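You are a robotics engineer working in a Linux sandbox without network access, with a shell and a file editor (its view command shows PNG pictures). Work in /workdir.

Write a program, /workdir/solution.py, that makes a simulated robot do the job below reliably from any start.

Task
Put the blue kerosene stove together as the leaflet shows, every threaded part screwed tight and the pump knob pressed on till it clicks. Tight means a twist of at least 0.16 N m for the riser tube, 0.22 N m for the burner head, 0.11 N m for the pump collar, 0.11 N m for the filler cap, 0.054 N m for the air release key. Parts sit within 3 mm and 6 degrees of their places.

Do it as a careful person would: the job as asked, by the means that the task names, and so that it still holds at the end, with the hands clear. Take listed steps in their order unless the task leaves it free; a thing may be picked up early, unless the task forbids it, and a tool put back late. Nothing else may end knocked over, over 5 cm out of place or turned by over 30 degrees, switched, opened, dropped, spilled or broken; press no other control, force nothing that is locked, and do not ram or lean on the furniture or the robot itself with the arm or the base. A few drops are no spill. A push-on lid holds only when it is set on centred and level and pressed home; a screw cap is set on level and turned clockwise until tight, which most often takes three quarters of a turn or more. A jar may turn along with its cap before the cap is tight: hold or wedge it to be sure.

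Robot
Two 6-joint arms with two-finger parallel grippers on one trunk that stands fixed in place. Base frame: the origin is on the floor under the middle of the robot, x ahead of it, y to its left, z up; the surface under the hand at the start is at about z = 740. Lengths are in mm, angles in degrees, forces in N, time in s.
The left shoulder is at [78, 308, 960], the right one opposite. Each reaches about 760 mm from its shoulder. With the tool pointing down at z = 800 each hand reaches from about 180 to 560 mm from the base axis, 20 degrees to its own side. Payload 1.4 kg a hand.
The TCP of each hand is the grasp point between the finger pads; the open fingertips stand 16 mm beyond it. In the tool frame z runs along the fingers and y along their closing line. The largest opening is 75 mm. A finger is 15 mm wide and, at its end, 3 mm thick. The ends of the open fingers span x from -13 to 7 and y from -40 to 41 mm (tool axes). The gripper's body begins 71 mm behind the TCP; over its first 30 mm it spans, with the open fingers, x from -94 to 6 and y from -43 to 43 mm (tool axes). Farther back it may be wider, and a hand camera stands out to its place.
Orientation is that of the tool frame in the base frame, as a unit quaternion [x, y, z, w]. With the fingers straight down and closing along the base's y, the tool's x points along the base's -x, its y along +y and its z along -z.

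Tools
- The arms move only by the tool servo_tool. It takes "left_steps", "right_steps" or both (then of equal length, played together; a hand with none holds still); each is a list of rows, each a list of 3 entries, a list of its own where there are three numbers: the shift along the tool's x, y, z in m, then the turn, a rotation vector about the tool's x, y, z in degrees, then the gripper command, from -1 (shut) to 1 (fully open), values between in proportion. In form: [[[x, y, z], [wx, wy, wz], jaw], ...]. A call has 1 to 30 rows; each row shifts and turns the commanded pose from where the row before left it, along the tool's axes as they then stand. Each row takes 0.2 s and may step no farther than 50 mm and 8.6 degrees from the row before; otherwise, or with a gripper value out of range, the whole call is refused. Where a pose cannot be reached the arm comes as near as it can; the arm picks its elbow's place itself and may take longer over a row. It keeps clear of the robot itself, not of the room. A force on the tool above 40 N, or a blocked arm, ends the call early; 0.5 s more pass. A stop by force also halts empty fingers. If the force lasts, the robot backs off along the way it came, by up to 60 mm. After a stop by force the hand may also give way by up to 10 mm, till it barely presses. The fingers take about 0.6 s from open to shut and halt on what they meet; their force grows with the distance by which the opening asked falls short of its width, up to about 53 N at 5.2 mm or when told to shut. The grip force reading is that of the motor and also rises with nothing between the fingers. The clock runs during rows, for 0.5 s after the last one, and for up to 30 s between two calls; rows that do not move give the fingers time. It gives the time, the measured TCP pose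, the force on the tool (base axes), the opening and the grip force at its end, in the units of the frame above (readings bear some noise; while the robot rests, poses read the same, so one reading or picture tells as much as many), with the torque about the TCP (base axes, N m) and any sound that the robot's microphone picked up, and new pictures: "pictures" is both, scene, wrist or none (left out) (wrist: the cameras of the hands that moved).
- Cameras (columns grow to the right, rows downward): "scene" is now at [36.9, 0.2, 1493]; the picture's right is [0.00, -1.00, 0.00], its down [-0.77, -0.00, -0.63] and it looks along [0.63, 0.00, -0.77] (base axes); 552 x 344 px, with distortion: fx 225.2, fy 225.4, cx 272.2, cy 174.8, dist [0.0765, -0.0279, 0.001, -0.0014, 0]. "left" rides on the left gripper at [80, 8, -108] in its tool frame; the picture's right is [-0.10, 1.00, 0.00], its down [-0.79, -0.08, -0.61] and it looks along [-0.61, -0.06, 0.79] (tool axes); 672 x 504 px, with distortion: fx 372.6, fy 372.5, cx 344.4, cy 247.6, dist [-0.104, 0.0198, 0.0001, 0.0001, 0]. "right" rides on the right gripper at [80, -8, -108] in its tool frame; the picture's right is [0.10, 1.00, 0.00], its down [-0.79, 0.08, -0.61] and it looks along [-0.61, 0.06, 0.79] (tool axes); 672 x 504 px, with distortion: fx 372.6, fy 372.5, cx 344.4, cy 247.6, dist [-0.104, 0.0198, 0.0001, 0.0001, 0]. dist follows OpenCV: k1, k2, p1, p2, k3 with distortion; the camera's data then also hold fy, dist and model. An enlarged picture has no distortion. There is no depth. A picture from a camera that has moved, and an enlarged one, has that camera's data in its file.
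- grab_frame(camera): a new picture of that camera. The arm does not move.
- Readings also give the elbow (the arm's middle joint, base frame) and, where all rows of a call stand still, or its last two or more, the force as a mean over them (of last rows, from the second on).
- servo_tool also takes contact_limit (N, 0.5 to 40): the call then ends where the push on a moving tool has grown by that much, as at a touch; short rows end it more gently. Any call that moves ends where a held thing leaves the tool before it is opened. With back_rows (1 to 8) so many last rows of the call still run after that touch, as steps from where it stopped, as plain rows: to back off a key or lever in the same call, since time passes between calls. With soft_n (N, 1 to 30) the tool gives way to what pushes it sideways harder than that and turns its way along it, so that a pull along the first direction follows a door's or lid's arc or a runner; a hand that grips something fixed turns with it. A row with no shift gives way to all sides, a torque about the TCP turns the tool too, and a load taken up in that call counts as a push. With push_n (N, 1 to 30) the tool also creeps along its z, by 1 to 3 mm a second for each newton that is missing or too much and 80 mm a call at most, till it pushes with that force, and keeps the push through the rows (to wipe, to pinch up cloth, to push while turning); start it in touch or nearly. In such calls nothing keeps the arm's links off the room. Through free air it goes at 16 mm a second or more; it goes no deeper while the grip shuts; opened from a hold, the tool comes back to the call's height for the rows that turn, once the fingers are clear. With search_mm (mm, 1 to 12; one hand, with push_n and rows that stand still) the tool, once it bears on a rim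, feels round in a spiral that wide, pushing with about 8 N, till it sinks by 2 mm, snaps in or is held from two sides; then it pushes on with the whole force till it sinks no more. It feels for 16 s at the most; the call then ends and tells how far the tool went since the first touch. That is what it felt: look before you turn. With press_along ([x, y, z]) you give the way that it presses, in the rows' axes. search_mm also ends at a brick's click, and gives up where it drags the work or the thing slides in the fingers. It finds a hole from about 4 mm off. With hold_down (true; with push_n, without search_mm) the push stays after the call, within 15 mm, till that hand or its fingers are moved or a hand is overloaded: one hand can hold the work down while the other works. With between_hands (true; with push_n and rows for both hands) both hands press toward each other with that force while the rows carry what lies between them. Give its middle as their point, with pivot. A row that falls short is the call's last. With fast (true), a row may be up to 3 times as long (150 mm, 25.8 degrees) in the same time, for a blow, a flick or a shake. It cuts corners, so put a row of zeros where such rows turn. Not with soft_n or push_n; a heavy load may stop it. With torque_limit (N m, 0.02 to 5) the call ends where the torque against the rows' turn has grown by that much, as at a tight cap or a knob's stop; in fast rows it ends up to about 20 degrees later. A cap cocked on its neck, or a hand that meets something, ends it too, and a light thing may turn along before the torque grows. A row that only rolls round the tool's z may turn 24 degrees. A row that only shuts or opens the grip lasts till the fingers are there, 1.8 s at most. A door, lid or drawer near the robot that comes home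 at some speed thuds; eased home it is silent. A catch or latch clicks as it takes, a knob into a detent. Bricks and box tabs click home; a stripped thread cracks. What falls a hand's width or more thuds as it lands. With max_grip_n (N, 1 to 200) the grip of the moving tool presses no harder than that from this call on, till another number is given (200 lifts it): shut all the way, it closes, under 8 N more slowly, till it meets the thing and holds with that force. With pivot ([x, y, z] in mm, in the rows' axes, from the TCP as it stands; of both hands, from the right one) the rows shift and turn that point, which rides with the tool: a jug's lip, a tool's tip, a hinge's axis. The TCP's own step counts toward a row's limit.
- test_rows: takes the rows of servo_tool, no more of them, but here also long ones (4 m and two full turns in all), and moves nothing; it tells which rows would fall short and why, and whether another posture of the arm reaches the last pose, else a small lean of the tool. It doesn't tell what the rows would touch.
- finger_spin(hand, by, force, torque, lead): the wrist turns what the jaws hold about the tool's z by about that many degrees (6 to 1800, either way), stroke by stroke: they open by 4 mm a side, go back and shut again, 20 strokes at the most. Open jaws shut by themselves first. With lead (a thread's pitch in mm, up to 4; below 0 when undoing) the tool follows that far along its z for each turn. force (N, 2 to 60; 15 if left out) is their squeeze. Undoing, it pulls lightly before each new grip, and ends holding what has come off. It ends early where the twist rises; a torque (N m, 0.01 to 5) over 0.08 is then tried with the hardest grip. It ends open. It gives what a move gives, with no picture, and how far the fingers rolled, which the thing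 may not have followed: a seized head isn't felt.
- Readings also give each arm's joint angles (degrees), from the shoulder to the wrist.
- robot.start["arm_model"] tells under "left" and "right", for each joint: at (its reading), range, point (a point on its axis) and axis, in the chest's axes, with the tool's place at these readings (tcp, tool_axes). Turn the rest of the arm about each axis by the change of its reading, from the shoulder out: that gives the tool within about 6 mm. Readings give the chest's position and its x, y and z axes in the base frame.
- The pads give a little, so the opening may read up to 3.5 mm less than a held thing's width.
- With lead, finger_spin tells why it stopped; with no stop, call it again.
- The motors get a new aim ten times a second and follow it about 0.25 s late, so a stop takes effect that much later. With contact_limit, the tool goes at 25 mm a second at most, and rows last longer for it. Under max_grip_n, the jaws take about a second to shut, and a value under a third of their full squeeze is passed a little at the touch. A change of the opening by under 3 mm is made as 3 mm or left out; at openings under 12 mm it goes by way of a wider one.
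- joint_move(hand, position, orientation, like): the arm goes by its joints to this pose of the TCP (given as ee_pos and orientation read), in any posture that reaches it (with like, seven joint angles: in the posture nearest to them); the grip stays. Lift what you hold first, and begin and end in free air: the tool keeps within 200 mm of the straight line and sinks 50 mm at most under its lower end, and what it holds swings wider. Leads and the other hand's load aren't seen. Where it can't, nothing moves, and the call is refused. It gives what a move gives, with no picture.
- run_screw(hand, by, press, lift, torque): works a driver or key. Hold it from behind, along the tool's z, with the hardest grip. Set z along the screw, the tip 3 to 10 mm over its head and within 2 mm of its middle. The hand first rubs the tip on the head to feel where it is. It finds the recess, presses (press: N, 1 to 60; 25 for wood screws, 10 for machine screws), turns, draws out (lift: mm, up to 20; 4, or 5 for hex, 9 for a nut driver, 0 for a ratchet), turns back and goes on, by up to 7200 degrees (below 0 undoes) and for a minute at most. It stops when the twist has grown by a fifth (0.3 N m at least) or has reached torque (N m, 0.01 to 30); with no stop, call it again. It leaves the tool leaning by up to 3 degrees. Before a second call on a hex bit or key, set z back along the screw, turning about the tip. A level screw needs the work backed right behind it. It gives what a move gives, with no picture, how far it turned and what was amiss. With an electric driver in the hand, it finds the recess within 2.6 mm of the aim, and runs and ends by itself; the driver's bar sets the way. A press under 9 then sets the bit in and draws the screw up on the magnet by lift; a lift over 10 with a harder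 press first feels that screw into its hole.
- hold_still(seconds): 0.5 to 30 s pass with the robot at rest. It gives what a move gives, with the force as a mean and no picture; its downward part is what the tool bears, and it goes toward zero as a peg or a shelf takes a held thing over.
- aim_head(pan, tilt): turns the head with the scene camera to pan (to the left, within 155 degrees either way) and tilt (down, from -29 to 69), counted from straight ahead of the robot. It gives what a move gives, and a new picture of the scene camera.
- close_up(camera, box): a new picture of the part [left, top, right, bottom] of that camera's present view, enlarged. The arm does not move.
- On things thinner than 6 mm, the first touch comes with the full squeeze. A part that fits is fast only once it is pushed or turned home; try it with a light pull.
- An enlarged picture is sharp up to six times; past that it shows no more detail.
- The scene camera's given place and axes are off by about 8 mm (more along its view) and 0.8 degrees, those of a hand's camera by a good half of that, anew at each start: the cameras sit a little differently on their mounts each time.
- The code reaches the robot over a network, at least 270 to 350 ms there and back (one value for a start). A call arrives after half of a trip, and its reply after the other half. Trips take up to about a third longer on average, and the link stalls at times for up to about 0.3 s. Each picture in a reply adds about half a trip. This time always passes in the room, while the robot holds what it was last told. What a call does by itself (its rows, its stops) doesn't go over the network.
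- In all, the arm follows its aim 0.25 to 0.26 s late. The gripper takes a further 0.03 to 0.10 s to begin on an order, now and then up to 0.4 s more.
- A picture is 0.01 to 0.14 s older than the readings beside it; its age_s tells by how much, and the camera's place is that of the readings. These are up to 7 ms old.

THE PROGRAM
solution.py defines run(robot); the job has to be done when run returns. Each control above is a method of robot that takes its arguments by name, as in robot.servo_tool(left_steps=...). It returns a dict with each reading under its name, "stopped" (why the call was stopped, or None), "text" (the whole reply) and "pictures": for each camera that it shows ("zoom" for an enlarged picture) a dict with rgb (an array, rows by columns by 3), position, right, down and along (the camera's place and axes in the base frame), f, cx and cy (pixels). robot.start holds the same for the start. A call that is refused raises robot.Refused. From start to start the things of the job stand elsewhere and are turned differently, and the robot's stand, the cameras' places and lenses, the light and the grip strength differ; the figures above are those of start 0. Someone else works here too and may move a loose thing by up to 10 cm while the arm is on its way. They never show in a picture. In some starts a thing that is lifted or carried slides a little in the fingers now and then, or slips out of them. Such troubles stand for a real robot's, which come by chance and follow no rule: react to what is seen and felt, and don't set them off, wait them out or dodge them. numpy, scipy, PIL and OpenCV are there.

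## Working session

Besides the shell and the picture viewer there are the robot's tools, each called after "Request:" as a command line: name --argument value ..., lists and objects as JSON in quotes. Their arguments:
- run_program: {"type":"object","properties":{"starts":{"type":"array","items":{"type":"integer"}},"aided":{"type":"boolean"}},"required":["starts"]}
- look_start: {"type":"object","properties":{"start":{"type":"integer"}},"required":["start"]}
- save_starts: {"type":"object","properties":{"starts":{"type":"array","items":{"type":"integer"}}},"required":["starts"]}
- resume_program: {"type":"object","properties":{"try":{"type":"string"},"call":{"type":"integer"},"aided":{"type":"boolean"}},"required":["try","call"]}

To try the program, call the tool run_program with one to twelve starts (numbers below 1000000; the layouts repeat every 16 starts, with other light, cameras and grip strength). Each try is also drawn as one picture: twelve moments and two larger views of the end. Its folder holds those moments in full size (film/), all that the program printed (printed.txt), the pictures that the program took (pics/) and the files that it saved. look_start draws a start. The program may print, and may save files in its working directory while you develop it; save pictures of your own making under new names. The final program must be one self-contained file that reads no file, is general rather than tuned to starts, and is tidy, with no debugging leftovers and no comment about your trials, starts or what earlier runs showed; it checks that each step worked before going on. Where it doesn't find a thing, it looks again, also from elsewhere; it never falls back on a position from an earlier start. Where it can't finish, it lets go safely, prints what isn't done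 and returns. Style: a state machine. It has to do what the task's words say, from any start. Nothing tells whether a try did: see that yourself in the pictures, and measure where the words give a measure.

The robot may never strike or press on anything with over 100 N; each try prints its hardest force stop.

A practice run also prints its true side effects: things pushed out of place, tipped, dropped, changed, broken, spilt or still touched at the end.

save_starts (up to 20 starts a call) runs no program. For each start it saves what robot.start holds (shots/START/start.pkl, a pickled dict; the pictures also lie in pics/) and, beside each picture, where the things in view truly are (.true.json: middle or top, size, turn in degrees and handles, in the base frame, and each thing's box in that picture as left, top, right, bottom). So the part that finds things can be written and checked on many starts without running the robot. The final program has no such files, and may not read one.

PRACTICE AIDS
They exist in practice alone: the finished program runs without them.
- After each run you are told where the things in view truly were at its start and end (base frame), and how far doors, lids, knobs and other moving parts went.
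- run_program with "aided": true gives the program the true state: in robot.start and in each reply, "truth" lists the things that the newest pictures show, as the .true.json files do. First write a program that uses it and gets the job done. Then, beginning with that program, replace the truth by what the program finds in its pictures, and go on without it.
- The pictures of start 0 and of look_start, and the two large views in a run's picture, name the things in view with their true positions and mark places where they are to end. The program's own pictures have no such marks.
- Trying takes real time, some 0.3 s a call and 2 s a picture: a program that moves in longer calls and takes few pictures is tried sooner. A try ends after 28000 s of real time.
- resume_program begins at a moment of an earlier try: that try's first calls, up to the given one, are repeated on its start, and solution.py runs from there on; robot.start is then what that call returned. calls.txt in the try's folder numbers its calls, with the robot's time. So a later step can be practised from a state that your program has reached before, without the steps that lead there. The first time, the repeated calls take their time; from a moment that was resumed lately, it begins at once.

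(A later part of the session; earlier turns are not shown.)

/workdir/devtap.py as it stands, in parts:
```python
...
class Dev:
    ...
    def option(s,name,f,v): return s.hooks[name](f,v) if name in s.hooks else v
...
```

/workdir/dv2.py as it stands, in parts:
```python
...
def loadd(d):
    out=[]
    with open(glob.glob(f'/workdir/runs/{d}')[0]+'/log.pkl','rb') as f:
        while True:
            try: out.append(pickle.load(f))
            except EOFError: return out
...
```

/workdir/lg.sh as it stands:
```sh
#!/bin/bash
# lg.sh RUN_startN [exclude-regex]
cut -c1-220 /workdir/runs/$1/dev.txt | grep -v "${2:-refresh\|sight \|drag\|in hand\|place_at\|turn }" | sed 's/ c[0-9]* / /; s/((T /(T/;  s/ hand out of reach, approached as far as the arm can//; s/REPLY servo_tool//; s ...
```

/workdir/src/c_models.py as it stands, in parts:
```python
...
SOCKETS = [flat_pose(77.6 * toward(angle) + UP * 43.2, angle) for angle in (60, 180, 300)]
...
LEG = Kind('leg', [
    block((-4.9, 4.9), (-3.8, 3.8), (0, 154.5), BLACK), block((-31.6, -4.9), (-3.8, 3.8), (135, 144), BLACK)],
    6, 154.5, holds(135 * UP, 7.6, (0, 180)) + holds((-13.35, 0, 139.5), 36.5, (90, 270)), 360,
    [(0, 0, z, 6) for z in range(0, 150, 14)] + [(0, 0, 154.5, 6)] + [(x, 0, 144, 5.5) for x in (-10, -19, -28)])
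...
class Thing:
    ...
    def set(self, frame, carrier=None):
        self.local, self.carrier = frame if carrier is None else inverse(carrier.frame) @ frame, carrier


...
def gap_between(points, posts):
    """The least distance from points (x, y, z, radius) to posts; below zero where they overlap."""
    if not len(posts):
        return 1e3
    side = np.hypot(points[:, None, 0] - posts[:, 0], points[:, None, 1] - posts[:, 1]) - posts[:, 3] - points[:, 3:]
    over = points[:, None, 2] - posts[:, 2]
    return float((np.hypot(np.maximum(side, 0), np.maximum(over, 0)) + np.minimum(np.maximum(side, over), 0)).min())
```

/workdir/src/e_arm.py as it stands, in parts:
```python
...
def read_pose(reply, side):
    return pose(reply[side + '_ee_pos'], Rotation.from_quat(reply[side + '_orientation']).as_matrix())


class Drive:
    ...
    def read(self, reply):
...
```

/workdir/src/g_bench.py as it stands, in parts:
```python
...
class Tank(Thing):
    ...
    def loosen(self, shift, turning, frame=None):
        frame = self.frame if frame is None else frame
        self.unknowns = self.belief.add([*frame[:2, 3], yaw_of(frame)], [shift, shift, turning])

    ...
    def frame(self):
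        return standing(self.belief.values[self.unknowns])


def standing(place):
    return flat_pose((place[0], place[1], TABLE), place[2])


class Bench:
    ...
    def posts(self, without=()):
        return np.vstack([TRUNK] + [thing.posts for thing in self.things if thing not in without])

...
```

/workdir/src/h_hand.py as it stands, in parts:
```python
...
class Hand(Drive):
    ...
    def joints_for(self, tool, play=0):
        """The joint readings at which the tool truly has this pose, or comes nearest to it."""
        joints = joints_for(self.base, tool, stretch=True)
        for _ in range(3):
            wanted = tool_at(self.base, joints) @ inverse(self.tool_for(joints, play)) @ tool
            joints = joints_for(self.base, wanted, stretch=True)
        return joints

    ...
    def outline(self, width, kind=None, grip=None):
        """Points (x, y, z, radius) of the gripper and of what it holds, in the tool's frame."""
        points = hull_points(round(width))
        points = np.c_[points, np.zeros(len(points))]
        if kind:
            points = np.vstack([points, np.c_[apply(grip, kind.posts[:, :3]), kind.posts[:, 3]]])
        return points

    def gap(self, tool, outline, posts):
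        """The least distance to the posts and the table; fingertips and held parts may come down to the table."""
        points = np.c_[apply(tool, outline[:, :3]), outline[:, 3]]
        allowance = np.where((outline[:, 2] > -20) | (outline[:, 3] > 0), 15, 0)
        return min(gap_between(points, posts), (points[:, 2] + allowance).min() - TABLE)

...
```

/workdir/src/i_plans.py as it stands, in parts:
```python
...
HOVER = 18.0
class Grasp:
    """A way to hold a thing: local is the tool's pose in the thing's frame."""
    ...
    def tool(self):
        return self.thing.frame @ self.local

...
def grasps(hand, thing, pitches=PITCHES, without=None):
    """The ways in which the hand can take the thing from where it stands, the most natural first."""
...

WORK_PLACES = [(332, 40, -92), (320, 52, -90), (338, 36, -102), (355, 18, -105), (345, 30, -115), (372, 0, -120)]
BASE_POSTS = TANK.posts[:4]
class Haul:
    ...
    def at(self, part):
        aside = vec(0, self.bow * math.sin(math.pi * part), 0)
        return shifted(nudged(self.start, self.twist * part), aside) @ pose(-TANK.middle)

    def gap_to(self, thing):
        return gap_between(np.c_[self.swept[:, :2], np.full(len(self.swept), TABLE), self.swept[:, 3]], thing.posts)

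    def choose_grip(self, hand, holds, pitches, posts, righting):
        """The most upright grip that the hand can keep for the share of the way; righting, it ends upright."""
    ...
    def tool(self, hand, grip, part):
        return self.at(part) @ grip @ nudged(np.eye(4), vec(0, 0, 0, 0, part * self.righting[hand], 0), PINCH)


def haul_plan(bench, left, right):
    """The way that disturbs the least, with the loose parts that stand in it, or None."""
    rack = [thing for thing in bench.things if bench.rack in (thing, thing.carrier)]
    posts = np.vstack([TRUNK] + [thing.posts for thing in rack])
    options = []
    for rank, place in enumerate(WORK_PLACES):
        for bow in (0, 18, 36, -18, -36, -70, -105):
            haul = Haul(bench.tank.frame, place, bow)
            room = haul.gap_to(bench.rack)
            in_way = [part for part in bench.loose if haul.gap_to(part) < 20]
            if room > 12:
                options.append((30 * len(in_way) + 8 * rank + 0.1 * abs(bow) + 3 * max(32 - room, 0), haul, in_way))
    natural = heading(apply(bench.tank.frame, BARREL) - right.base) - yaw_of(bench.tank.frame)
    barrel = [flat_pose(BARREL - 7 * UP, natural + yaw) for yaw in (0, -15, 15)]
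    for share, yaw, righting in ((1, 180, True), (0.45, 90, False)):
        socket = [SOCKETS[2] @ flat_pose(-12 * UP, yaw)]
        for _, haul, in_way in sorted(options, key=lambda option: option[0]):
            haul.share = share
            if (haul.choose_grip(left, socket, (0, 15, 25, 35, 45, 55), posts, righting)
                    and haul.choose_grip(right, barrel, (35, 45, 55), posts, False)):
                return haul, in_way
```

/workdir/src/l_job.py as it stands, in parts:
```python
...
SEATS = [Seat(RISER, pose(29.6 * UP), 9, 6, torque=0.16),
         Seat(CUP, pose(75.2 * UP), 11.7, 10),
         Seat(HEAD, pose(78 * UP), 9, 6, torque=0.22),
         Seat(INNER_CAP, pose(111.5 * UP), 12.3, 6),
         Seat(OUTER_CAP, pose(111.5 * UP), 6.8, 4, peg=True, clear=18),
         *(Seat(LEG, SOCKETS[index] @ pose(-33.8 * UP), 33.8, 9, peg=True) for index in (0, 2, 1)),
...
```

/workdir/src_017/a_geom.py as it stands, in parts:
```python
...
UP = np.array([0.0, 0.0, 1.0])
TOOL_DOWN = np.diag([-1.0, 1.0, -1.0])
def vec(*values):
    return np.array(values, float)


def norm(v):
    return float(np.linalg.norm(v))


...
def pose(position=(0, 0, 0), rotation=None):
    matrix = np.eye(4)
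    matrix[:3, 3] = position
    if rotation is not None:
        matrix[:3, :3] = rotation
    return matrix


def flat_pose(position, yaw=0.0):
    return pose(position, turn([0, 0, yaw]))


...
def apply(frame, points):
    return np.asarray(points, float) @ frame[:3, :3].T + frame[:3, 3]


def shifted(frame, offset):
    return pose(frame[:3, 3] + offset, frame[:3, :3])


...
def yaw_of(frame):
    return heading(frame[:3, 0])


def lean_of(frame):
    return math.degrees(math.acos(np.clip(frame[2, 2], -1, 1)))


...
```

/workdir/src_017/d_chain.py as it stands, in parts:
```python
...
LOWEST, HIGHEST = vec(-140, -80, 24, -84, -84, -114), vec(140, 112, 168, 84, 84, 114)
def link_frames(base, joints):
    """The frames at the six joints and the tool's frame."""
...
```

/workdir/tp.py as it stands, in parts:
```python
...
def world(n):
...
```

```bash
cd /workdir && cat > /tmp/a.py <<'E'
import sys; sys.path[:0]=['/workdir','/workdir/src']
from tp import *
from l_job import *
b,L,Rr=world(3)
for place in ((332,40,-92),(315,45,-90),(320,52,-85),(315,45,-100)):
    b.tank.loosen(1,1,standing(place)); print(place)
    for seat in SEATS[5:8]:
        for k,(hold,w) in enumerate(LEG.holds):
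            o=[]
            for p in (0,10,20,28):
                g=Grasp(L,b.legs[2],hold,w,p); fr=b.tank.frame@seat.local
                T=[shifted(fr,h*UP)@g.local for h in (4,seat.clear+HOVER)]
                J=[L.joints_for(t) for t in T]; s=[np.minimum(j-LOWEST,HIGHEST-j) for j in J]; s=np.minimum(*s)
                o.append(f'{s.min():.0f}j{s.argmin()}g{L.gap(T[0],L.outline(w+10),b.posts([b.legs[2]])):.0f}' if s.min()>-8 else '-')
            if set(o)!={'-'}: print('  ',round(yaw_of(seat.local)),k,round(J[0][5]),o)
for n in (2,3,5,8):
  b,L,Rr=world(n)
  for leg in b.legs:
    print(n,round(norm((leg.place-L.base)[:2])),sorted({(round(yaw_of(g.local@pose(rotation=TOOL_DOWN)))%360,g.pitch,round(L.joints_for(g.tool)[5])) for g in grasps(L,leg,(0,10,20,28))}))
E
python3 /tmp/a.py
```

```text
(332, 40, -92)
   60 0 -10 ['-', '9j3g78', '28j3g77', '41j3g77']
   60 2 -107 ['3j3g85', '-1j3g86', '-6j3g87', '-']
   60 3 85 ['-0j3g84', '3j3g85', '5j3g85', '6j3g85']
   -60 0 105 ['13j3g12', '11j3g24', '8j3g38', '5j3g51']
   -60 1 -91 ['13j3g18', '14j3g-1', '14j3g-18', '13j3g-28']
   -60 2 9 ['8j3g63', '21j3g57', '35j3g54', '45j3g46']
   180 0 -131 ['-1j5g98', '-6j5g97', '-', '-']
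   180 1 63 ['14j3g98', '20j3g97', '25j3g96', '29j3g95']
   180 3 -35 ['11j3g89', '21j3g68', '32j3g50', '40j3g39']
(315, 45, -90)
   60 0 -12 ['-', '13j3g78', '30j3g77', '42j3g77']
   60 2 -111 ['6j3g85', '2j3g86', '-4j3g87', '-']
   60 3 82 ['3j3g84', '6j3g85', '9j3g85', '10j3g85']
   -60 0 101 ['14j3g-4', '13j3g8', '11j3g22', '8j3g35']
   -60 1 -95 ['14j3g4', '14j3g-16', '13j3g-32', '11j3g-42']
   -60 2 5 ['9j3g45', '22j3g39', '35j3g36', '46j3g28']
   180 0 -134 ['-4j5g98', '-', '-', '-']
   180 1 59 ['15j3g98', '21j3g97', '27j3g96', '31j3g95']
   180 3 -39 ['13j3g71', '22j3g50', '31j3g32', '38j3g21']
(320, 52, -85)
   60 0 -15 ['-8j3g78', '13j3g78', '30j3g77', '42j3g77']
   60 2 -114 ['7j3g85', '2j3g86', '-5j3g87', '-']
   60 3 79 ['3j3g84', '7j3g85', '11j3g85', '13j3g85']
   -60 0 97 ['14j3g6', '13j3g17', '12j3g30', '10j3g42']
   -60 1 -99 ['14j3g15', '13j3g-4', '11j3g-19', '9j3g-28']
   -60 2 1 ['9j3g46', '22j3g37', '35j3g32', '46j3g30']
   180 1 55 ['15j3g98', '22j3g97', '28j3g96', '33j3g95']
   180 3 -43 ['13j3g72', '22j3g51', '30j3g33', '37j3g22']
(315, 45, -100)
   60 0 -4 ['-', '13j3g78', '30j3g77', '43j3g77']
   60 2 -101 ['5j3g85', '3j3g86', '0j3g87', '-3j3g72']
   60 3 92 ['4j3g84', '5j3g85', '5j3g85', '4j3g85']
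   -60 0 112 ['15j3g-8', '12j3g4', '7j5g18', '2j5g31']
   -60 1 -84 ['14j3g-7', '16j3g-27', '18j3g-44', '18j3g-54']
   -60 2 15 ['10j3g55', '23j3g52', '35j3g43', '45j3g39']
   180 0 -124 ['8j5g98', '2j5g97', '-4j5g96', '-']
   180 1 72 ['14j3g98', '19j3g97', '23j3g96', '25j3g95']
   180 3 -27 ['12j3g82', '23j3g63', '33j3g47', '42j3g37']
2 387 [(90, 0, 101), (90, 10, 105), (180, 0, 16), (180, 10, 17), (180, 20, 17), (180, 28, 18), (270, 0, -67), (270, 10, -71), (270, 20, -75), (270, 28, -78)]
2 404 [(90, 0, 108), (180, 0, 22), (180, 10, 23), (180, 20, 24), (180, 28, 24), (270, 0, -61), (270, 10, -65), (270, 20, -68), (270, 28, -70)]
2 427 [(180, 10, 29), (180, 20, 30), (180, 28, 30), (270, 10, -59), (270, 20, -61), (270, 28, -63)]
3 398 [(90, 0, 112), (180, 0, 26), (180, 10, 27), (180, 20, 28), (180, 28, 29), (270, 0, -57), (270, 10, -61), (270, 20, -63), (270, 28, -66)]
3 424 [(180, 10, 33), (180, 20, 34), (180, 28, 35), (270, 10, -55), (270, 20, -57), (270, 28, -59)]
3 454 [(180, 10, 38), (180, 20, 39), (180, 28, 40), (270, 10, -50), (270, 20, -52), (270, 28, -53)]
5 422 [(90, 0, 81), (90, 10, 85), (90, 20, 89), (90, 28, 93), (180, 10, -3), (180, 20, -4), (180, 28, -4), (270, 0, -88), (270, 10, -92)]
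5 421 [(90, 0, 87), (90, 10, 91), (180, 10, 3), (180, 20, 3), (180, 28, 3), (270, 0, -81), (270, 10, -85), (270, 20, -89)]
5 427 [(90, 0, 94), (180, 10, 9), (180, 20, 10), (180, 28, 10), (270, 10, -79), (270, 20, -82), (270, 28, -86)]
8 349 [(90, 0, 102), (90, 10, 107), (180, 0, 18), (180, 10, 19), (180, 20, 20), (180, 28, 20), (270, 0, -65), (270, 10, -69), (270, 20, -73), (270, 28, -76)]
8 369 [(90, 0, 110), (180, 0, 24), (180, 10, 26), (180, 20, 27), (180, 28, 28), (270, 0, -58), (270, 10, -62), (270, 20, -65), (270, 28, -68)]
8 394 [(180, 0, 30), (180, 10, 32), (180, 20, 34), (180, 28, 34), (270, 0, -53), (270, 10, -56), (270, 20, -58), (270, 28, -60)]
```

```bash
cd /workdir && cat > /tmp/a.py <<'E'
import sys; sys.path[:0]=['/workdir','/workdir/src']
from tp import *
from dv2 import *
b,L,Rr=world(0)
def bones(hand,tool):
    F=link_frames(hand.base,joints_for(hand.base,tool,True)); P=[F[2][:3,3],F[3][:3,3],F[4][:3,3],apply(tool,vec(-44,0,-70))]
    return np.vstack([np.linspace(a,b,8) for a,b in zip(P,P[1:])])
def gap(a,b):
    A,B=bones(L,a),bones(Rr,b); d=np.linalg.norm(A[:,None]-B,axis=2); i,j=np.unravel_index(d.argmin(),d.shape)
    return round(d.min()),int(i),int(j)
for d in sorted(glob.glob('runs/01[78]_*')):
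    G=[(gap(read_pose(r,'left'),read_pose(r,'right')),'other arm' in r['text']) for n,k,r in loadd(d[5:]) if 'left_ee_pos' in r and n=='servo_tool' and r['time_s']<330]
    print(d[5:],int(d[-3:])%16,'ok',min(g[0] for g in G if not g[1]),'met',sorted({g[0] for g in G if g[1]})[:5])
E
python3 /tmp/a.py
```

```text
017_start208 0 ok (160, 15, 23) met []
017_start210 2 ok (153, 15, 23) met []
017_start211 3 ok (148, 15, 23) met [(149, 19, 23)]
017_start212 4 ok (150, 21, 23) met []
017_start213 5 ok (136, 17, 23) met [(134, 17, 23), (146, 11, 18), (158, 18, 23)]
017_start215 7 ok (132, 22, 23) met [(138, 18, 23), (138, 20, 23), (140, 19, 23), (144, 18, 23)]
017_start216 8 ok (151, 14, 23) met [(154, 14, 23)]
017_start217 9 ok (161, 15, 23) met []
017_start218 10 ok (121, 15, 23) met [(120, 15, 23), (141, 14, 20), (146, 13, 23), (149, 17, 21), (150, 17, 21)]
017_start220 12 ok (160, 21, 23) met []
017_start221 13 ok (133, 14, 21) met [(130, 14, 21), (132, 12, 23), (133, 12, 21), (133, 12, 22), (133, 12, 23)]
017_start223 15 ok (140, 14, 20) met [(138, 13, 20), (140, 7, 14), (141, 7, 15), (150, 19, 23)]
018_start304 0 ok (161, 15, 23) met []
018_start305 1 ok (144, 14, 15) met [(155, 11, 21), (156, 9, 15), (157, 9, 15), (157, 9, 19), (157, 10, 20)]
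018_start306 2 ok (152, 15, 23) met [(162, 17, 23)]
018_start307 3 ok (148, 14, 23) met []
018_start308 4 ok (148, 21, 23) met []
018_start309 5 ok (151, 15, 23) met [(158, 14, 23)]
018_start311 7 ok (161, 15, 23) met []
018_start312 8 ok (153, 15, 23) met []
018_start313 9 ok (159, 21, 23) met []
018_start314 10 ok (137, 13, 21) met [(141, 13, 23), (145, 12, 23), (149, 13, 23), (151, 13, 23), (175, 12, 22)]
018_start317 13 ok (150, 14, 23) met []
018_start319 15 ok (173, 18, 23) met []
```

```bash
cd /workdir && rm -rf src_018 && cp -r src src_018 && python3 - <<'E'
import re
p='src/i_plans.py'; s=open(p).read()
s=s.replace("WORK_PLACES = [(332, 40, -92), (320, 52, -90), (338, 36, -102), (355, 18, -105), (345, 30, -115), (372, 0, -120)]",
 "WORK_PLACES = [(324, 46, -90), (324, 34, -90), (328, 22, -92), (326, 40, -100), (335, 10, -100)]")
old=s[s.index("    for share, yaw, righting in"):]
new='''    socket = [SOCKETS[1] @ flat_pose(-12 * UP, 270)]
    for _, haul, in_way in sorted(options, key=lambda option: option[0]):
        if (haul.choose_grip(left, socket, (0, 15, 25, 35, 45, 55), posts, True)
                and haul.choose_grip(right, barrel, (35, 45, 55), posts, False)):
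            return haul, in_way
'''
s=s.replace(old,new)
open(p,'w').write(s)
E
cat > /tmp/a.py <<'E'
import sys; sys.path[:0]=['/workdir','/workdir/src']
from tp import *
def bones(hand,tool):
    F=link_frames(hand.base,joints_for(hand.base,tool,True)); P=[F[2][:3,3],F[3][:3,3],F[4][:3,3],apply(tool,vec(-44,0,-70))]
    return np.vstack([np.linspace(a,b,8) for a,b in zip(P,P[1:])])
for n in range(16):
    b,L,Rr=world(n); p=haul_plan(b,L,Rr)
    if not p: print(n,'NONE'); continue
    h,way=p; e=h.at(1)
    posts=np.vstack([t.posts for t in b.things if b.rack in (t,t.carrier)])
    T=[(h.tool(L,h.grips[L],q),h.tool(Rr,h.grips[Rr],q)) for q in np.linspace(0,1,9)]
    g=[round(np.linalg.norm(bones(L,a)[:,None]-bones(Rr,c),axis=2).min()) for a,c in T[::4]]
    fore=min(gap_between(np.c_[bones(L,a),np.full(24,45)],posts) for a,c in T)
    print(n,b.tank.place[:2].round(),round(yaw_of(b.tank.frame)),e[:2,3].round(),round(yaw_of(e)),h.bow,len(way),'rack',round(h.gap_to(b.rack)),round(min(L.gap(a,L.outline(45),posts) for a,c in T)),round(fore),[(round(180-lean_of(g))) for g in h.grips.values()],g,L.joints_for(T[0][0]).round(),Rr.joints_for(T[0][1]).round())
E
python3 /tmp/a.py
```

```text
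0 [526. 105.] -97 [324.  46.] -90 18 0 rack 35 25 52 [15, 35] [248, 247, 248] [-14.  54.  72.  40.   2.  -7.] [27. 39. 83. 22.  0. -0.]
1 [625. 114.] -81 [324.  34.] -90 0 3 rack 26 20 43 [25, 55] [252, 252, 256] [-12.  64.  54.  39.   9. -20.] [22. 60. 58.  7.  0. -0.]
2 [582. 126.] -84 [324.  46.] -90 18 2 rack 38 32 61 [15, 45] [250, 250, 253] [-11.  63.  54.  49.   4. -16.] [25. 55. 61. 20.  0. -0.]
3 [542. 105.] -92 [324.  46.] -90 0 1 rack 44 37 75 [15, 35] [247, 246, 247] [-14.  56.  67.  42.   3. -11.] [25. 46. 72. 27. -0.  0.]
4 [519.  58.] -96 [324.  46.] -90 0 0 rack 41 36 53 [15, 35] [247, 246, 247] [-20.  55.  69.  41.   3. -13.] [22. 34. 92. 19.  0.  0.]
5 [550.  66.] -99 [324.  46.] -90 0 2 rack 34 24 44 [15, 35] [248, 247, 248] [-17.  64.  52.  49.   2.  -8.] [22. 39. 83. 22.  0. -0.]
6 [576. 157.] -97 [324.  46.] -90 -36 4 rack 39 21 41 [15, 35] [249, 248, 248] [-7. 65. 50. 50.  0. -0.] [29. 57. 51. 37.  0. -0.]
7 [652. 107.] -89 [324.  46.] -90 -36 2 rack 36 24 34 [35, 55] [260, 256, 260] [-12.  64.  58.  24.   8. -11.] [21. 59. 58.  7.  0. -0.]
8 [547. 106.] -85 [324.  46.] -90 0 1 rack 68 37 93 [15, 35] [246, 245, 246] [-14.  55.  69.  41.   5. -18.] [25. 52. 60. 32. -0.  0.]
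9 [515. 102.] -91 [324.  34.] -90 36 1 rack 32 20 43 [0, 35] [247, 247, 247] [-14.  68.  45.  67.   0. -13.] [26. 40. 82. 23. -0.  0.]
10 [641. 103.] -87 [324.  46.] -90 36 0 rack 47 34 63 [25, 45] [252, 250, 252] [-13.  74.  33.  48.   7. -14.] [21. 70. 31. 34. -0. -0.]
11 [645. 121.] -93 [324.  46.] -90 0 2 rack 59 36 69 [35, 45] [260, 253, 255] [-11.  62.  61.  22.   4.  -6.] [23. 66. 40. 29. -0.  0.]
12 [613. 122.] -93 [324.  46.] -90 36 0 rack 32 22 47 [25, 45] [256, 253, 256] [-11.  63.  55.  37.   3.  -7.] [24. 55. 60. 20. -0.  0.]
13 [582. 103.] -95 [326.  40.] -100 18 1 rack 53 37 101 [15, 35] [248, 247, 247] [-13.  70.  39.  55.   2.  -8.] [24. 53. 59. 33. -0.  0.]
14 [610. 115.] -91 [324.  46.] -90 -18 3 rack 37 26 41 [25, 45] [255, 252, 255] [-12.  62.  57.  36.   4. -10.] [23. 55. 60. 20. -0.  0.]
15 [601.  13.] -85 [324.  46.] -90 -18 1 rack 42 19 38 [25, 35] [248, 244, 244] [-23.  69.  44.  45.  11. -26.] [15. 59. 48. 38. -0.  0.]
```

```bash
cd /workdir && for d in runs/018_*; do echo -n "${d:14} "; grep "sight tank" $d/dev.txt | head -4 | sed 's/.*sight tank//; s/ [0-9]*$//' | tr '\n' '|'; echo; done; sed -n 1,309p src/b_vision.py | sed -n '150,309p'
```

```text
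304  101.8 [6.9 1.0 -4.8 1.3 1.1 -2.1] .98| 16.7 [-4.4 1.7 -1.3 .77 .35 -.26] .99| 92.3 [-11.0 -23.3 -6.3 -3.3 1.6 .95] 1.0| 16.3 [.72 4.9 .69 -.30 -.52 .20] .99|
305  107.6 [-6.3 14.2 -3.6 1.2 .30 -1.8] .97| 16.9 [-3.2 3.6 -1.7 -.05 -.12 -.09] .98| 98.9 [-2.7 14.7 22.1 3.6 -3.9 .25] .97| 16.5 [-10.5 -2.8 -.93 -1.6 4.4 .84] .11|
306  103.5 [-6.4 8.8 5.3 3.3 -1.7 -.24] .98| 16.5 [.68 -6.1 1.6 -.07 -.60 -.27] .98| 96.0 [-13.3 -3.7 -9.1 1.1 3.9 -.30] .94| 17.2 [-2.3 4.6 -.02 -.64 .45 .07] .98|
307  101.7 [6.1 -2.7 14.3 -.70 -4.0 .29] .98| 16.6 [-.68 -14.3 2.0 -.91 -.13 -.51] 1.0| 93.2 [31.6 9.3 9.8 1.7 -3.9 .12] .99| 17.4 [-6.0 5.8 -1.2 .66 .56 .59] .99|
308  104.5 [24.1 -19.4 10.7 -2.2 -5.5 2.4] 1.0| 18.4 [3.4 -5.7 2.0 -1.7 -.31 -.70] .99| 90.3 [15.7 -4.3 1.5 -.71 -.47 -2.5] .99| 17.3 [-4.0 .82 -.37 -.57 .09 .17] .99|
309  103.1 [-27.3 19.0 -3.8 1.3 2.5 1.6] .99| 17.2 [-4.6 -7.9 1.1 .14 .37 -.46] .98| 93.9 [-.38 3.2 -5.0 -1.0 -.73 2.9] .98| 16.5 [-.04 -3.1 -.09 .52 -.55 .45] .99|
311  106.1 [12.0 -10.9 -.89 .38 -.60 2.0] .98| 17.0 [1.4 -7.4 2.5 -.39 -.00 -.40] .98| 99.5 [20.9 18.3 25.6 6.0 -2.9 -1.9] .99| 18.9 [-12.2 -.23 -9.2 .16 1.6 .96] .97|
312  103.1 [9.8 -27.7 9.8 -3.6 -1.7 4.4] .97| 18.2 [4.2 -4.1 2.0 -.45 -.17 -.48] .99| 93.8 [9.5 7.1 18.4 3.1 -3.6 -2.7] .99| 17.4 [-4.0 4.3 .47 .97 .60 .90] .99|
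313  101.6 [25.9 -10.3 -.55 -.94 -1.2 .87] .97| 17.4 [-.47 -6.2 1.4 .20 -.00 -.40] .99| 91.5 [3.2 1.7 2.8 2.7 1.3 -2.3] .99| 17.4 [-3.2 2.6 -.47 -.28 .75 .34] .99|
314  107.5 [13.9 19.5 -5.3 2.9 .16 -1.9] .98| 17.4 [-3.0 2.9 .68 .65 -2.2 1.0] .18| 100.4 [12.5 29.9 17.1 3.4 -3.8 1.8] .96| 17.8 [.78 10.7 3.6 1.4 -.12 1.1] .97|
317  104.8 [.24 8.0 -6.3 1.6 .01 4.3] .98| 17.8 [2.4 -1.2 -.58 .59 -.17 -.10] .99| 96.2 [-.40 2.5 -3.0 1.6 .47 -5.2] .98| 18.4 [-.23 .68 -.68 .06 -.35 -.07] .99|
319  106.6 [18.6 -19.0 -4.6 .08 -.59 .36] .99| 17.6 [-3.3 -6.8 .17 .15 -.30 -.21] .98| 95.3 [9.7 13.2 16.2 3.4 -4.1 .00] .99| 17.2 [13.7 9.0 12.4 2.0 -1.2 .63] .97|

class Loft:
    """A convex shape with flat faces between two rings of corners, anticlockwise seen from the top."""

    def __init__(self, bottom, top, material, uprights=True):
        self.bottom, self.top = np.array(bottom, float), np.array(top, float)
        self.material, self.uprights = material, uprights
        sides = unit(np.cross(np.roll(self.top, -1, 0) - self.top, self.top - self.bottom))
        axis = unit(np.cross(self.top, np.roll(self.top, -1, 0)).sum(0))
        self.normals = np.vstack([sides, axis, -axis])
        self.offsets = np.r_[(sides * self.top).sum(1), self.top[0] @ axis, -self.bottom[0] @ axis]
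        corners = np.vstack([self.bottom, self.top])
        self.middle = corners.mean(0)
        self.reach = np.linalg.norm(corners - self.middle, axis=1).max()

    def moved(self, frame):
        return Loft(apply(frame, self.bottom), apply(frame, self.top), self.material, self.uprights)

    def edges(self, eye, step):
        lines = [(ring[i - 1], ring[i]) for ring in (self.bottom, self.top) for i in range(len(ring))]
        lines += list(zip(self.bottom, self.top)) if self.uprights else []
        points, tangents = [], []
        for start, end in lines:
            along = spread(norm(end - start), step)
            points.append(start + along[:, None] * (end - start))
            tangents.append(np.tile(unit(end - start), (len(along), 1)))
        return np.concatenate(points), np.concatenate(tangents)

    def depth(self, eye, rays):
        closing = rays @ self.normals.T
        t = (self.offsets - self.normals @ eye) / closing
        enter, leave = np.where(closing < 0, t, 0).max(1), np.where(closing >= 0, t, np.inf).min(1)
        return np.where(enter < leave, enter, np.inf)


def rectangle(x, y, z):
    return [(x[0], y[0], z), (x[1], y[0], z), (x[1], y[1], z), (x[0], y[1], z)]


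def prism(outline, low, high, material, frame=np.eye(4), uprights=True):
    rings = (apply(frame, [(x, y, z) for x, y, *_ in outline]) for z in (low, high))
    return Loft(*rings, material, uprights)


def block(x, y, z, material, frame=np.eye(4)):
    return prism(rectangle(x, y, 0), z[0], z[1], material, frame)


def cast(scene, eye, rays, table):
    """Depth and material of what the rays meet first; scene is a list of (shapes, frame)."""
    with np.errstate(all='ignore'):
        depth = np.where(rays[:, 2] < 0, (table - eye[2]) / rays[:, 2], np.inf)
        material = np.where(np.isfinite(depth), WOOD, NOTHING)
        for shapes, frame in scene:
            local_eye, local_rays = apply(inverse(frame), eye), rays @ frame[:3, :3]
            for shape in shapes:
                gap = shape.middle - local_eye
                near = np.flatnonzero(gap @ gap - (local_rays @ gap) ** 2 <= shape.reach ** 2)
                if len(near):
                    found = shape.depth(local_eye, local_rays[near])
                    closer = found < depth[near]
                    depth[near[closer]], material[near[closer]] = found[closer], shape.material
    return depth, material


class Edges:
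    """The visible edge points of a body in one view, with how strongly the picture shows an edge beside each."""

    def __init__(self, view, shapes, frame, others, table, span, spacing=5.0):
        self.view = view
        eye = apply(inverse(frame), view.eye)
        parts = [s.edges(eye, max(spacing * norm(s.middle - eye) / view.focal[0], 0.3)) for s in shapes]
        local, tangents = (np.concatenate(column) for column in zip(*parts))
        points, tangents = apply(frame, local), tangents @ frame[:3, :3].T
        pixels = view.project(points)
        index = np.flatnonzero(view.holds(pixels, 3) & ((points - view.eye) @ view.frame[:3, 2] > 20))
        scene = [(shapes, frame)] + others
        sight = points[index] - view.eye
        depth, _ = cast(scene, view.eye, unit(sight), table - 0.5)
        self.index = index = index[depth > np.linalg.norm(sight, axis=1) - 0.5]
        self.local, self.pixels = local[index], pixels[index]
        along = unit(view.project(points[index] + 0.2 * tangents[index]) - self.pixels)
        self.normals = np.c_[-along[:, 1], along[:, 0]]
        self.offsets = np.arange(-span, span + 0.01, 0.5 if span <= 8 else 1.0)
        self.strength = np.zeros((len(index), len(self.offsets)))
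        self.outline = np.zeros(len(index), bool)
        if len(index):
            before, after = (cast(scene, view.eye, view.rays(self.pixels + side * self.normals), table)[1]
                             for side in (-1.5, 1.5))
            self.measure(along, before, after)

    def measure(self, along, before, after):
        line = self.pixels[:, None] + self.offsets[:, None] * self.normals[:, None]
        colours = sum(sample(self.view.smooth, line + shift * along[:, None]) for shift in (-1.5, 0, 1.5)) / 3
        step = self.offsets[1] - self.offsets[0]
        light = np.linalg.norm(colours, axis=2).mean(1, keepdims=True) + 25
        change = np.linalg.norm(np.gradient(colours, step, axis=1), axis=2) / light
        expected = np.nan_to_num(TONES[after] - TONES[before])
        contrast = expected ** 2 @ TONE_WEIGHTS
        self.outline = contrast > 0.02
        share = (np.gradient(tones_of(colours), step, axis=1) * (expected * TONE_WEIGHTS)[:, None]).sum(2)
        share = np.maximum(share, 0) / np.maximum(contrast, 0.02)[:, None]
        directed = np.maximum(np.cbrt(change * share ** 2) * 0.7, 0.35 * change)
        self.strength = np.where(self.outline[:, None], directed, 0.5 * change)
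        self.strength *= self.view.holds(line, 1)

    def shift(self, frame):
        """How far the points of the body at frame have moved across their edges, in pixels."""
        return ((self.view.project(apply(frame, self.local)) - self.pixels) * self.normals).sum(1)

    def targets(self, shift, blur):
        """Where each edge lies in the picture, looking about blur pixels around shift, and the trust in it."""
        window = np.exp(-0.5 * ((self.offsets - shift[:, None]) / blur) ** 2)
        peak = (self.strength * window).argmax(1)
        near = np.exp(-0.5 * ((self.offsets - self.offsets[peak, None]) / 1.5) ** 2) * self.strength ** 3 + 1e-15
        target = (near * self.offsets).sum(1) / near.sum(1)
        height = self.strength[np.arange(len(peak)), peak]
        return target, height ** 2 / (height ** 2 + 0.04 ** 2) * np.exp(-0.5 * ((target - shift) / blur) ** 2)


class Fit:
    """Result of fitting a body: its frame, how well each freedom is known, and the share of its outline seen."""

    def __init__(self, frame, centre, information, support, count):
        self.frame, self.centre, self.information = frame, centre, information
        self.support, self.count = support, count


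def fit_body(views, shapes, frame, doubt, reach, table, others=(), centre=None):
    """Move a body till its edges lie on those in the views.

    doubt holds the spread of the six freedoms about the first guess, reach is how far off it may be (mm).
    """
    first = frame
    centre = frame[:3, 3] if centre is None else centre
    prior = np.diag(1 / np.maximum(np.array(doubt, float), 1e-3) ** 2) if np.ndim(doubt) == 1 else np.linalg.inv(doubt)
    scales = [view.focal[0] / norm(centre - view.eye) for view in views]
    steps = [nudged(np.eye(4), 0.01 * axis, centre) for axis in np.eye(6)]
    while True:
        last = reach * max(scales) < 5
        blurs = [max(reach * scale * 0.6, 2.0) for scale in scales]
        sets = [Edges(view, shapes, frame, list(others), table, min(2.2 * blur + 1, 70), 5 if last else 7)
                for view, blur in zip(views, blurs)]
        for narrowing in (1.0, 0.85, 0.7, 0.6, 0.6):
            information, pull, seen, count = np.zeros((6, 6)), np.zeros(6), 0.0, 0
            for edges, blur in zip(sets, blurs):
                if not len(edges.pixels):
                    continue
                shift = edges.shift(frame)
                target, trust = edges.targets(shift, blur * narrowing)
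                slopes = np.array([edges.shift(step @ frame) - shift for step in steps]).T / 0.01
                weight = trust * np.where(edges.outline, 1.0, 0.4) / (blur * narrowing) ** 2
                information += slopes.T @ (slopes * weight[:, None])
                pull += slopes.T @ (weight * (target - shift))
                seen, count = seen + (trust[edges.outline] > 0.25).sum(), count + edges.outline.sum()
            gone = twist_between(pose(centre), frame @ inverse(first) @ pose(centre))
            frame = nudged(frame, np.linalg.solve(information + prior, pull - prior @ gone), centre)
        if last:
            return Fit(frame, centre, information, seen / max(count, 1), count)
        reach *= 0.4
```

```bash
cd /workdir && X="refresh\|drag\|wrist\|STATE\|fingers \[\|shove [123]"; ./lg.sh 018_start312 "$X" | cut -c1-125 | awk '/===== filler/{f=1} f' | head -60 | grep -v "twist\|in hand"; ./lg.sh 018_start306 "$X" | cut -c1-125 | awk '/===== filler/{f=1} f' | grep "stroke\|twist\|SITS\|key\|shut\|place_at" | head -20
```

```text
430s p48 ===== filler cap
440s p49 SETBACK Trouble('the filler cap is not where it was')
443s p49 ===== filler cap
449s p54 ===== filler cap
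471s p55 sight filler cap 6 [.14 .75 -.91 -.18 .16 .05] 1 61
471s p55 before right filler cap 0 -90.2 [.71 -1.6 0 0 0 0]
477s p55 place_at ([-1.2 .90 -4.6] [-1.2 .54 -.84])
478s p55 shut 31.2 [3 3.1 .26]
481s p55 tip 5 0 [-.81 -.59 0] [35.3 14.1 111.7 44.7 .54 8.1] [-120 90.0]
485s p57 sight tank 5 [-.03 1.9 -.32 -.04 -.02 .05] .91 611
485s p57 measured [2.8 -2 23.9] 2.8 31.2 (T [167 -29.9] 132 158 -136 3)
485s p57 try 0
498s p57  landed [-4.3 -2.8 6.3] 4.1 31.2 (T [167.3 -34.9] 115 142 -136 4)
505s p57   shove 4.5 5.8 -.09 -.30 (T [164.1 -31.0] 114 142 -136 5)
507s p57  lower 4 2.5 [-1.9 -.62 -.37] .68 31 (T [165.1 -31.0] 109 133 -135 0)
507s p57  truly in True
510s p57  stroke 0 90 h -0.7 tw 0.29 idle 0.06 lag [0. 0. 0.] grip 8.5 [-.95 -2.4 -.84] .61 31.7 (T [165.1 -31.0] 109 133 137
525s p57  stroke 1 300 h -1.4 tw 0.24 idle 0.18 lag [-1.5  0.   0.7] grip 8 [.13 -3 -2.6] .73 31.7 (T [165.1 -31.0] 108 132 -
533s p57  stroke 2 510 h -2.1 tw 0.28 idle 0.24 lag [-2.7  0.   1.8] grip 6.5 [-.65 -2.6 -3.8] .45 32.8 (T [165.1 -31.0] 108 
541s p57  stroke 3 720 h -2.9 tw 0.31 idle 0.26 lag [-3.8  0.   1.8] grip 10.4 [.69 -1.8 -3.0] .40 31.7 (T [165.1 -31.0] 107 
550s p57  stroke 4 930 h -3.6 tw 0.26 idle 0.28 lag [-4.1  0.   1.8] grip 6.6 [-1 -1.2 -3.5] .19 31.9 (T [165.1 -31.0] 107 13
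558s p57  stroke 5 1140 h -4.3 tw 0.35 idle 0.27 lag [-2.8  0.   1.6] grip 4.6 [-2.7 1.4 -4.2] .69 32.3 (T [165.1 -31.0] 106 
566s p57  stroke 6 1350 h -5.1 tw 0.18 idle 0.27 lag [2.9 0.  0.6] grip 3.6 [-6.6 8.4 -3.7] 2.5 31.2 (T [165.1 -31.0] 106 130
575s p57  stroke 7 1560 h -5.8 tw 0.23 idle 0.27 lag [ 6.   0.  -0.7] grip 4.9 [-6.2 9.1 -4.1] 2.7 31.2 (T [165.1 -31.0] 106 
584s p57  stroke 8 1770 h -6.4 tw 0.20 idle 0.27 lag [ 6.  0. -2.] grip 4.3 [-4.7 6.3 -4.5] 1.8 31.9 (T [165.1 -31.0] 106 130
593s p59 sight tank 5 [-.76 -3 -2.4 -.41 .08 -.12] .96 622
593s p59 SITS filler cap [.43 .06 -1.1 -1.1 .12 2.9] .98 185 (T [165.1 -31.0] 106 130 -136 0)
593s p59 ===== air release key
600s p60 sight air release key 6 [-.52 .20 1 .04 -.11 3.7] 1 37
600s p60 before right air release key 10 46.4 [14.2 -6.9 0 0 0 -5.4]
604s p61 sight air release key 6 [-.05 .08 -.24 -.02 -.02 1.8] 1 38
604s p61 before right air release key 20 53 [-16.1 .04 0 0 0 -1.2]
612s p61 place_at ([-4.1 -1.5 -6.4] [-2.3 -.77 2.7] [-.53 -.10 -.18])
614s p61 shut 13.9 [2.3 .95 -.10]
614s p61 SETBACK Trouble('the fingers stand at 13.9 mm instead of 4.2')
620s p61 ===== air release key
622s p62 sight air release key 6 [.10 -.34 -.30 .02 -.01 .18] 1 44
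622s p62 before right air release key 10 52.2 [.66 -.98 0 0 0 .19]
627s p62 place_at ([-1 -.08 .31])
628s p62 shut 13.2 [-6.3 .07 -.29]
628s p62 SETBACK Trouble('the fingers stand at 13.2 mm instead of 4.2')
634s p62 ===== air release key
636s p63 sight air release key 6 [.32 1.4 -.74 -.11 .15 -2.1] .52 48
636s p63 before right air release key 10 51.8 [-35.3 15.7 0 0 0 .92]
641s p64 SETBACK Trouble('the air release key is not where it was')
646s p64 SKIP air release key
635s p51 place_at ([-.43 -.55 .34])
637s p51 shut 31.9 [-.35 -.68 .71]
666s p53  stroke 0 90 h 0.2 tw 0.28 idle 0.07 lag [0. 0. 0.] grip 9.1 [.64 -2.2 -.30] .98 32.4 (T [164.7 -30.5] 109 133 175 0
668s p53  twist 0.06 roll 84.1 [.66 -2 -.27] 1 31.9 (T [164.7 -30.5] 109 133 173 0)
670s p53  twist 0.09 roll 85.2 [.77 -1.8 -.35] .99 31.9 (T [164.7 -30.5] 109 133 172 0)
671s p53  twist 0.13 roll 86 [1.2 -1.8 -.30] 1.1 31.9 (T [164.7 -30.5] 109 133 171 0)
672s p53  twist 0.24 roll 86.2 [1.4 -1.9 -.35] 1 31.9 (T [164.7 -30.5] 109 133 171 0)
678s p55 SITS filler cap [.20 -.02 -.19 -.80 -.42 .53] .99 190 (T [164.7 -30.5] 109 133 170 0)
678s p55 ===== air release key
684s p56 sight air release key 6 [.76 -.22 -.46 .10 -.02 -1.2] 1 38
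684s p56 before right air release key 0 39.7 [17.9 .45 0 0 0 -1.2]
694s p56 place_at ([8.5 -2.3 4.6] [5.3 -2.1 3.5] [-3 .51 -2.2] [-1.6 -.23 -2.3])
695s p56 shut 13.2 [-1.1 -.60 -2.4]
701s p56 ===== air release key
703s p57 sight air release key 6 [-.29 .16 .30 -.08 .01 -4.0] .79 24
703s p57 before right air release key 10 43.9 [62.2 -28.7 0 0 0 -119.5]
708s p58 sight air release key 6 [.06 -.27 .73 -.24 -.16 -1.9] 1 43
708s p58 before right air release key 20 -16.9 [-50 27.1 0 0 0 119.0]
713s p59 sight air release key 6 [.26 .07 -.11 -.08 .04 4.1] 1 37
713s p59 before right air release key 10 45.3 [-.03 -2.6 0 0 0 4.1]
```

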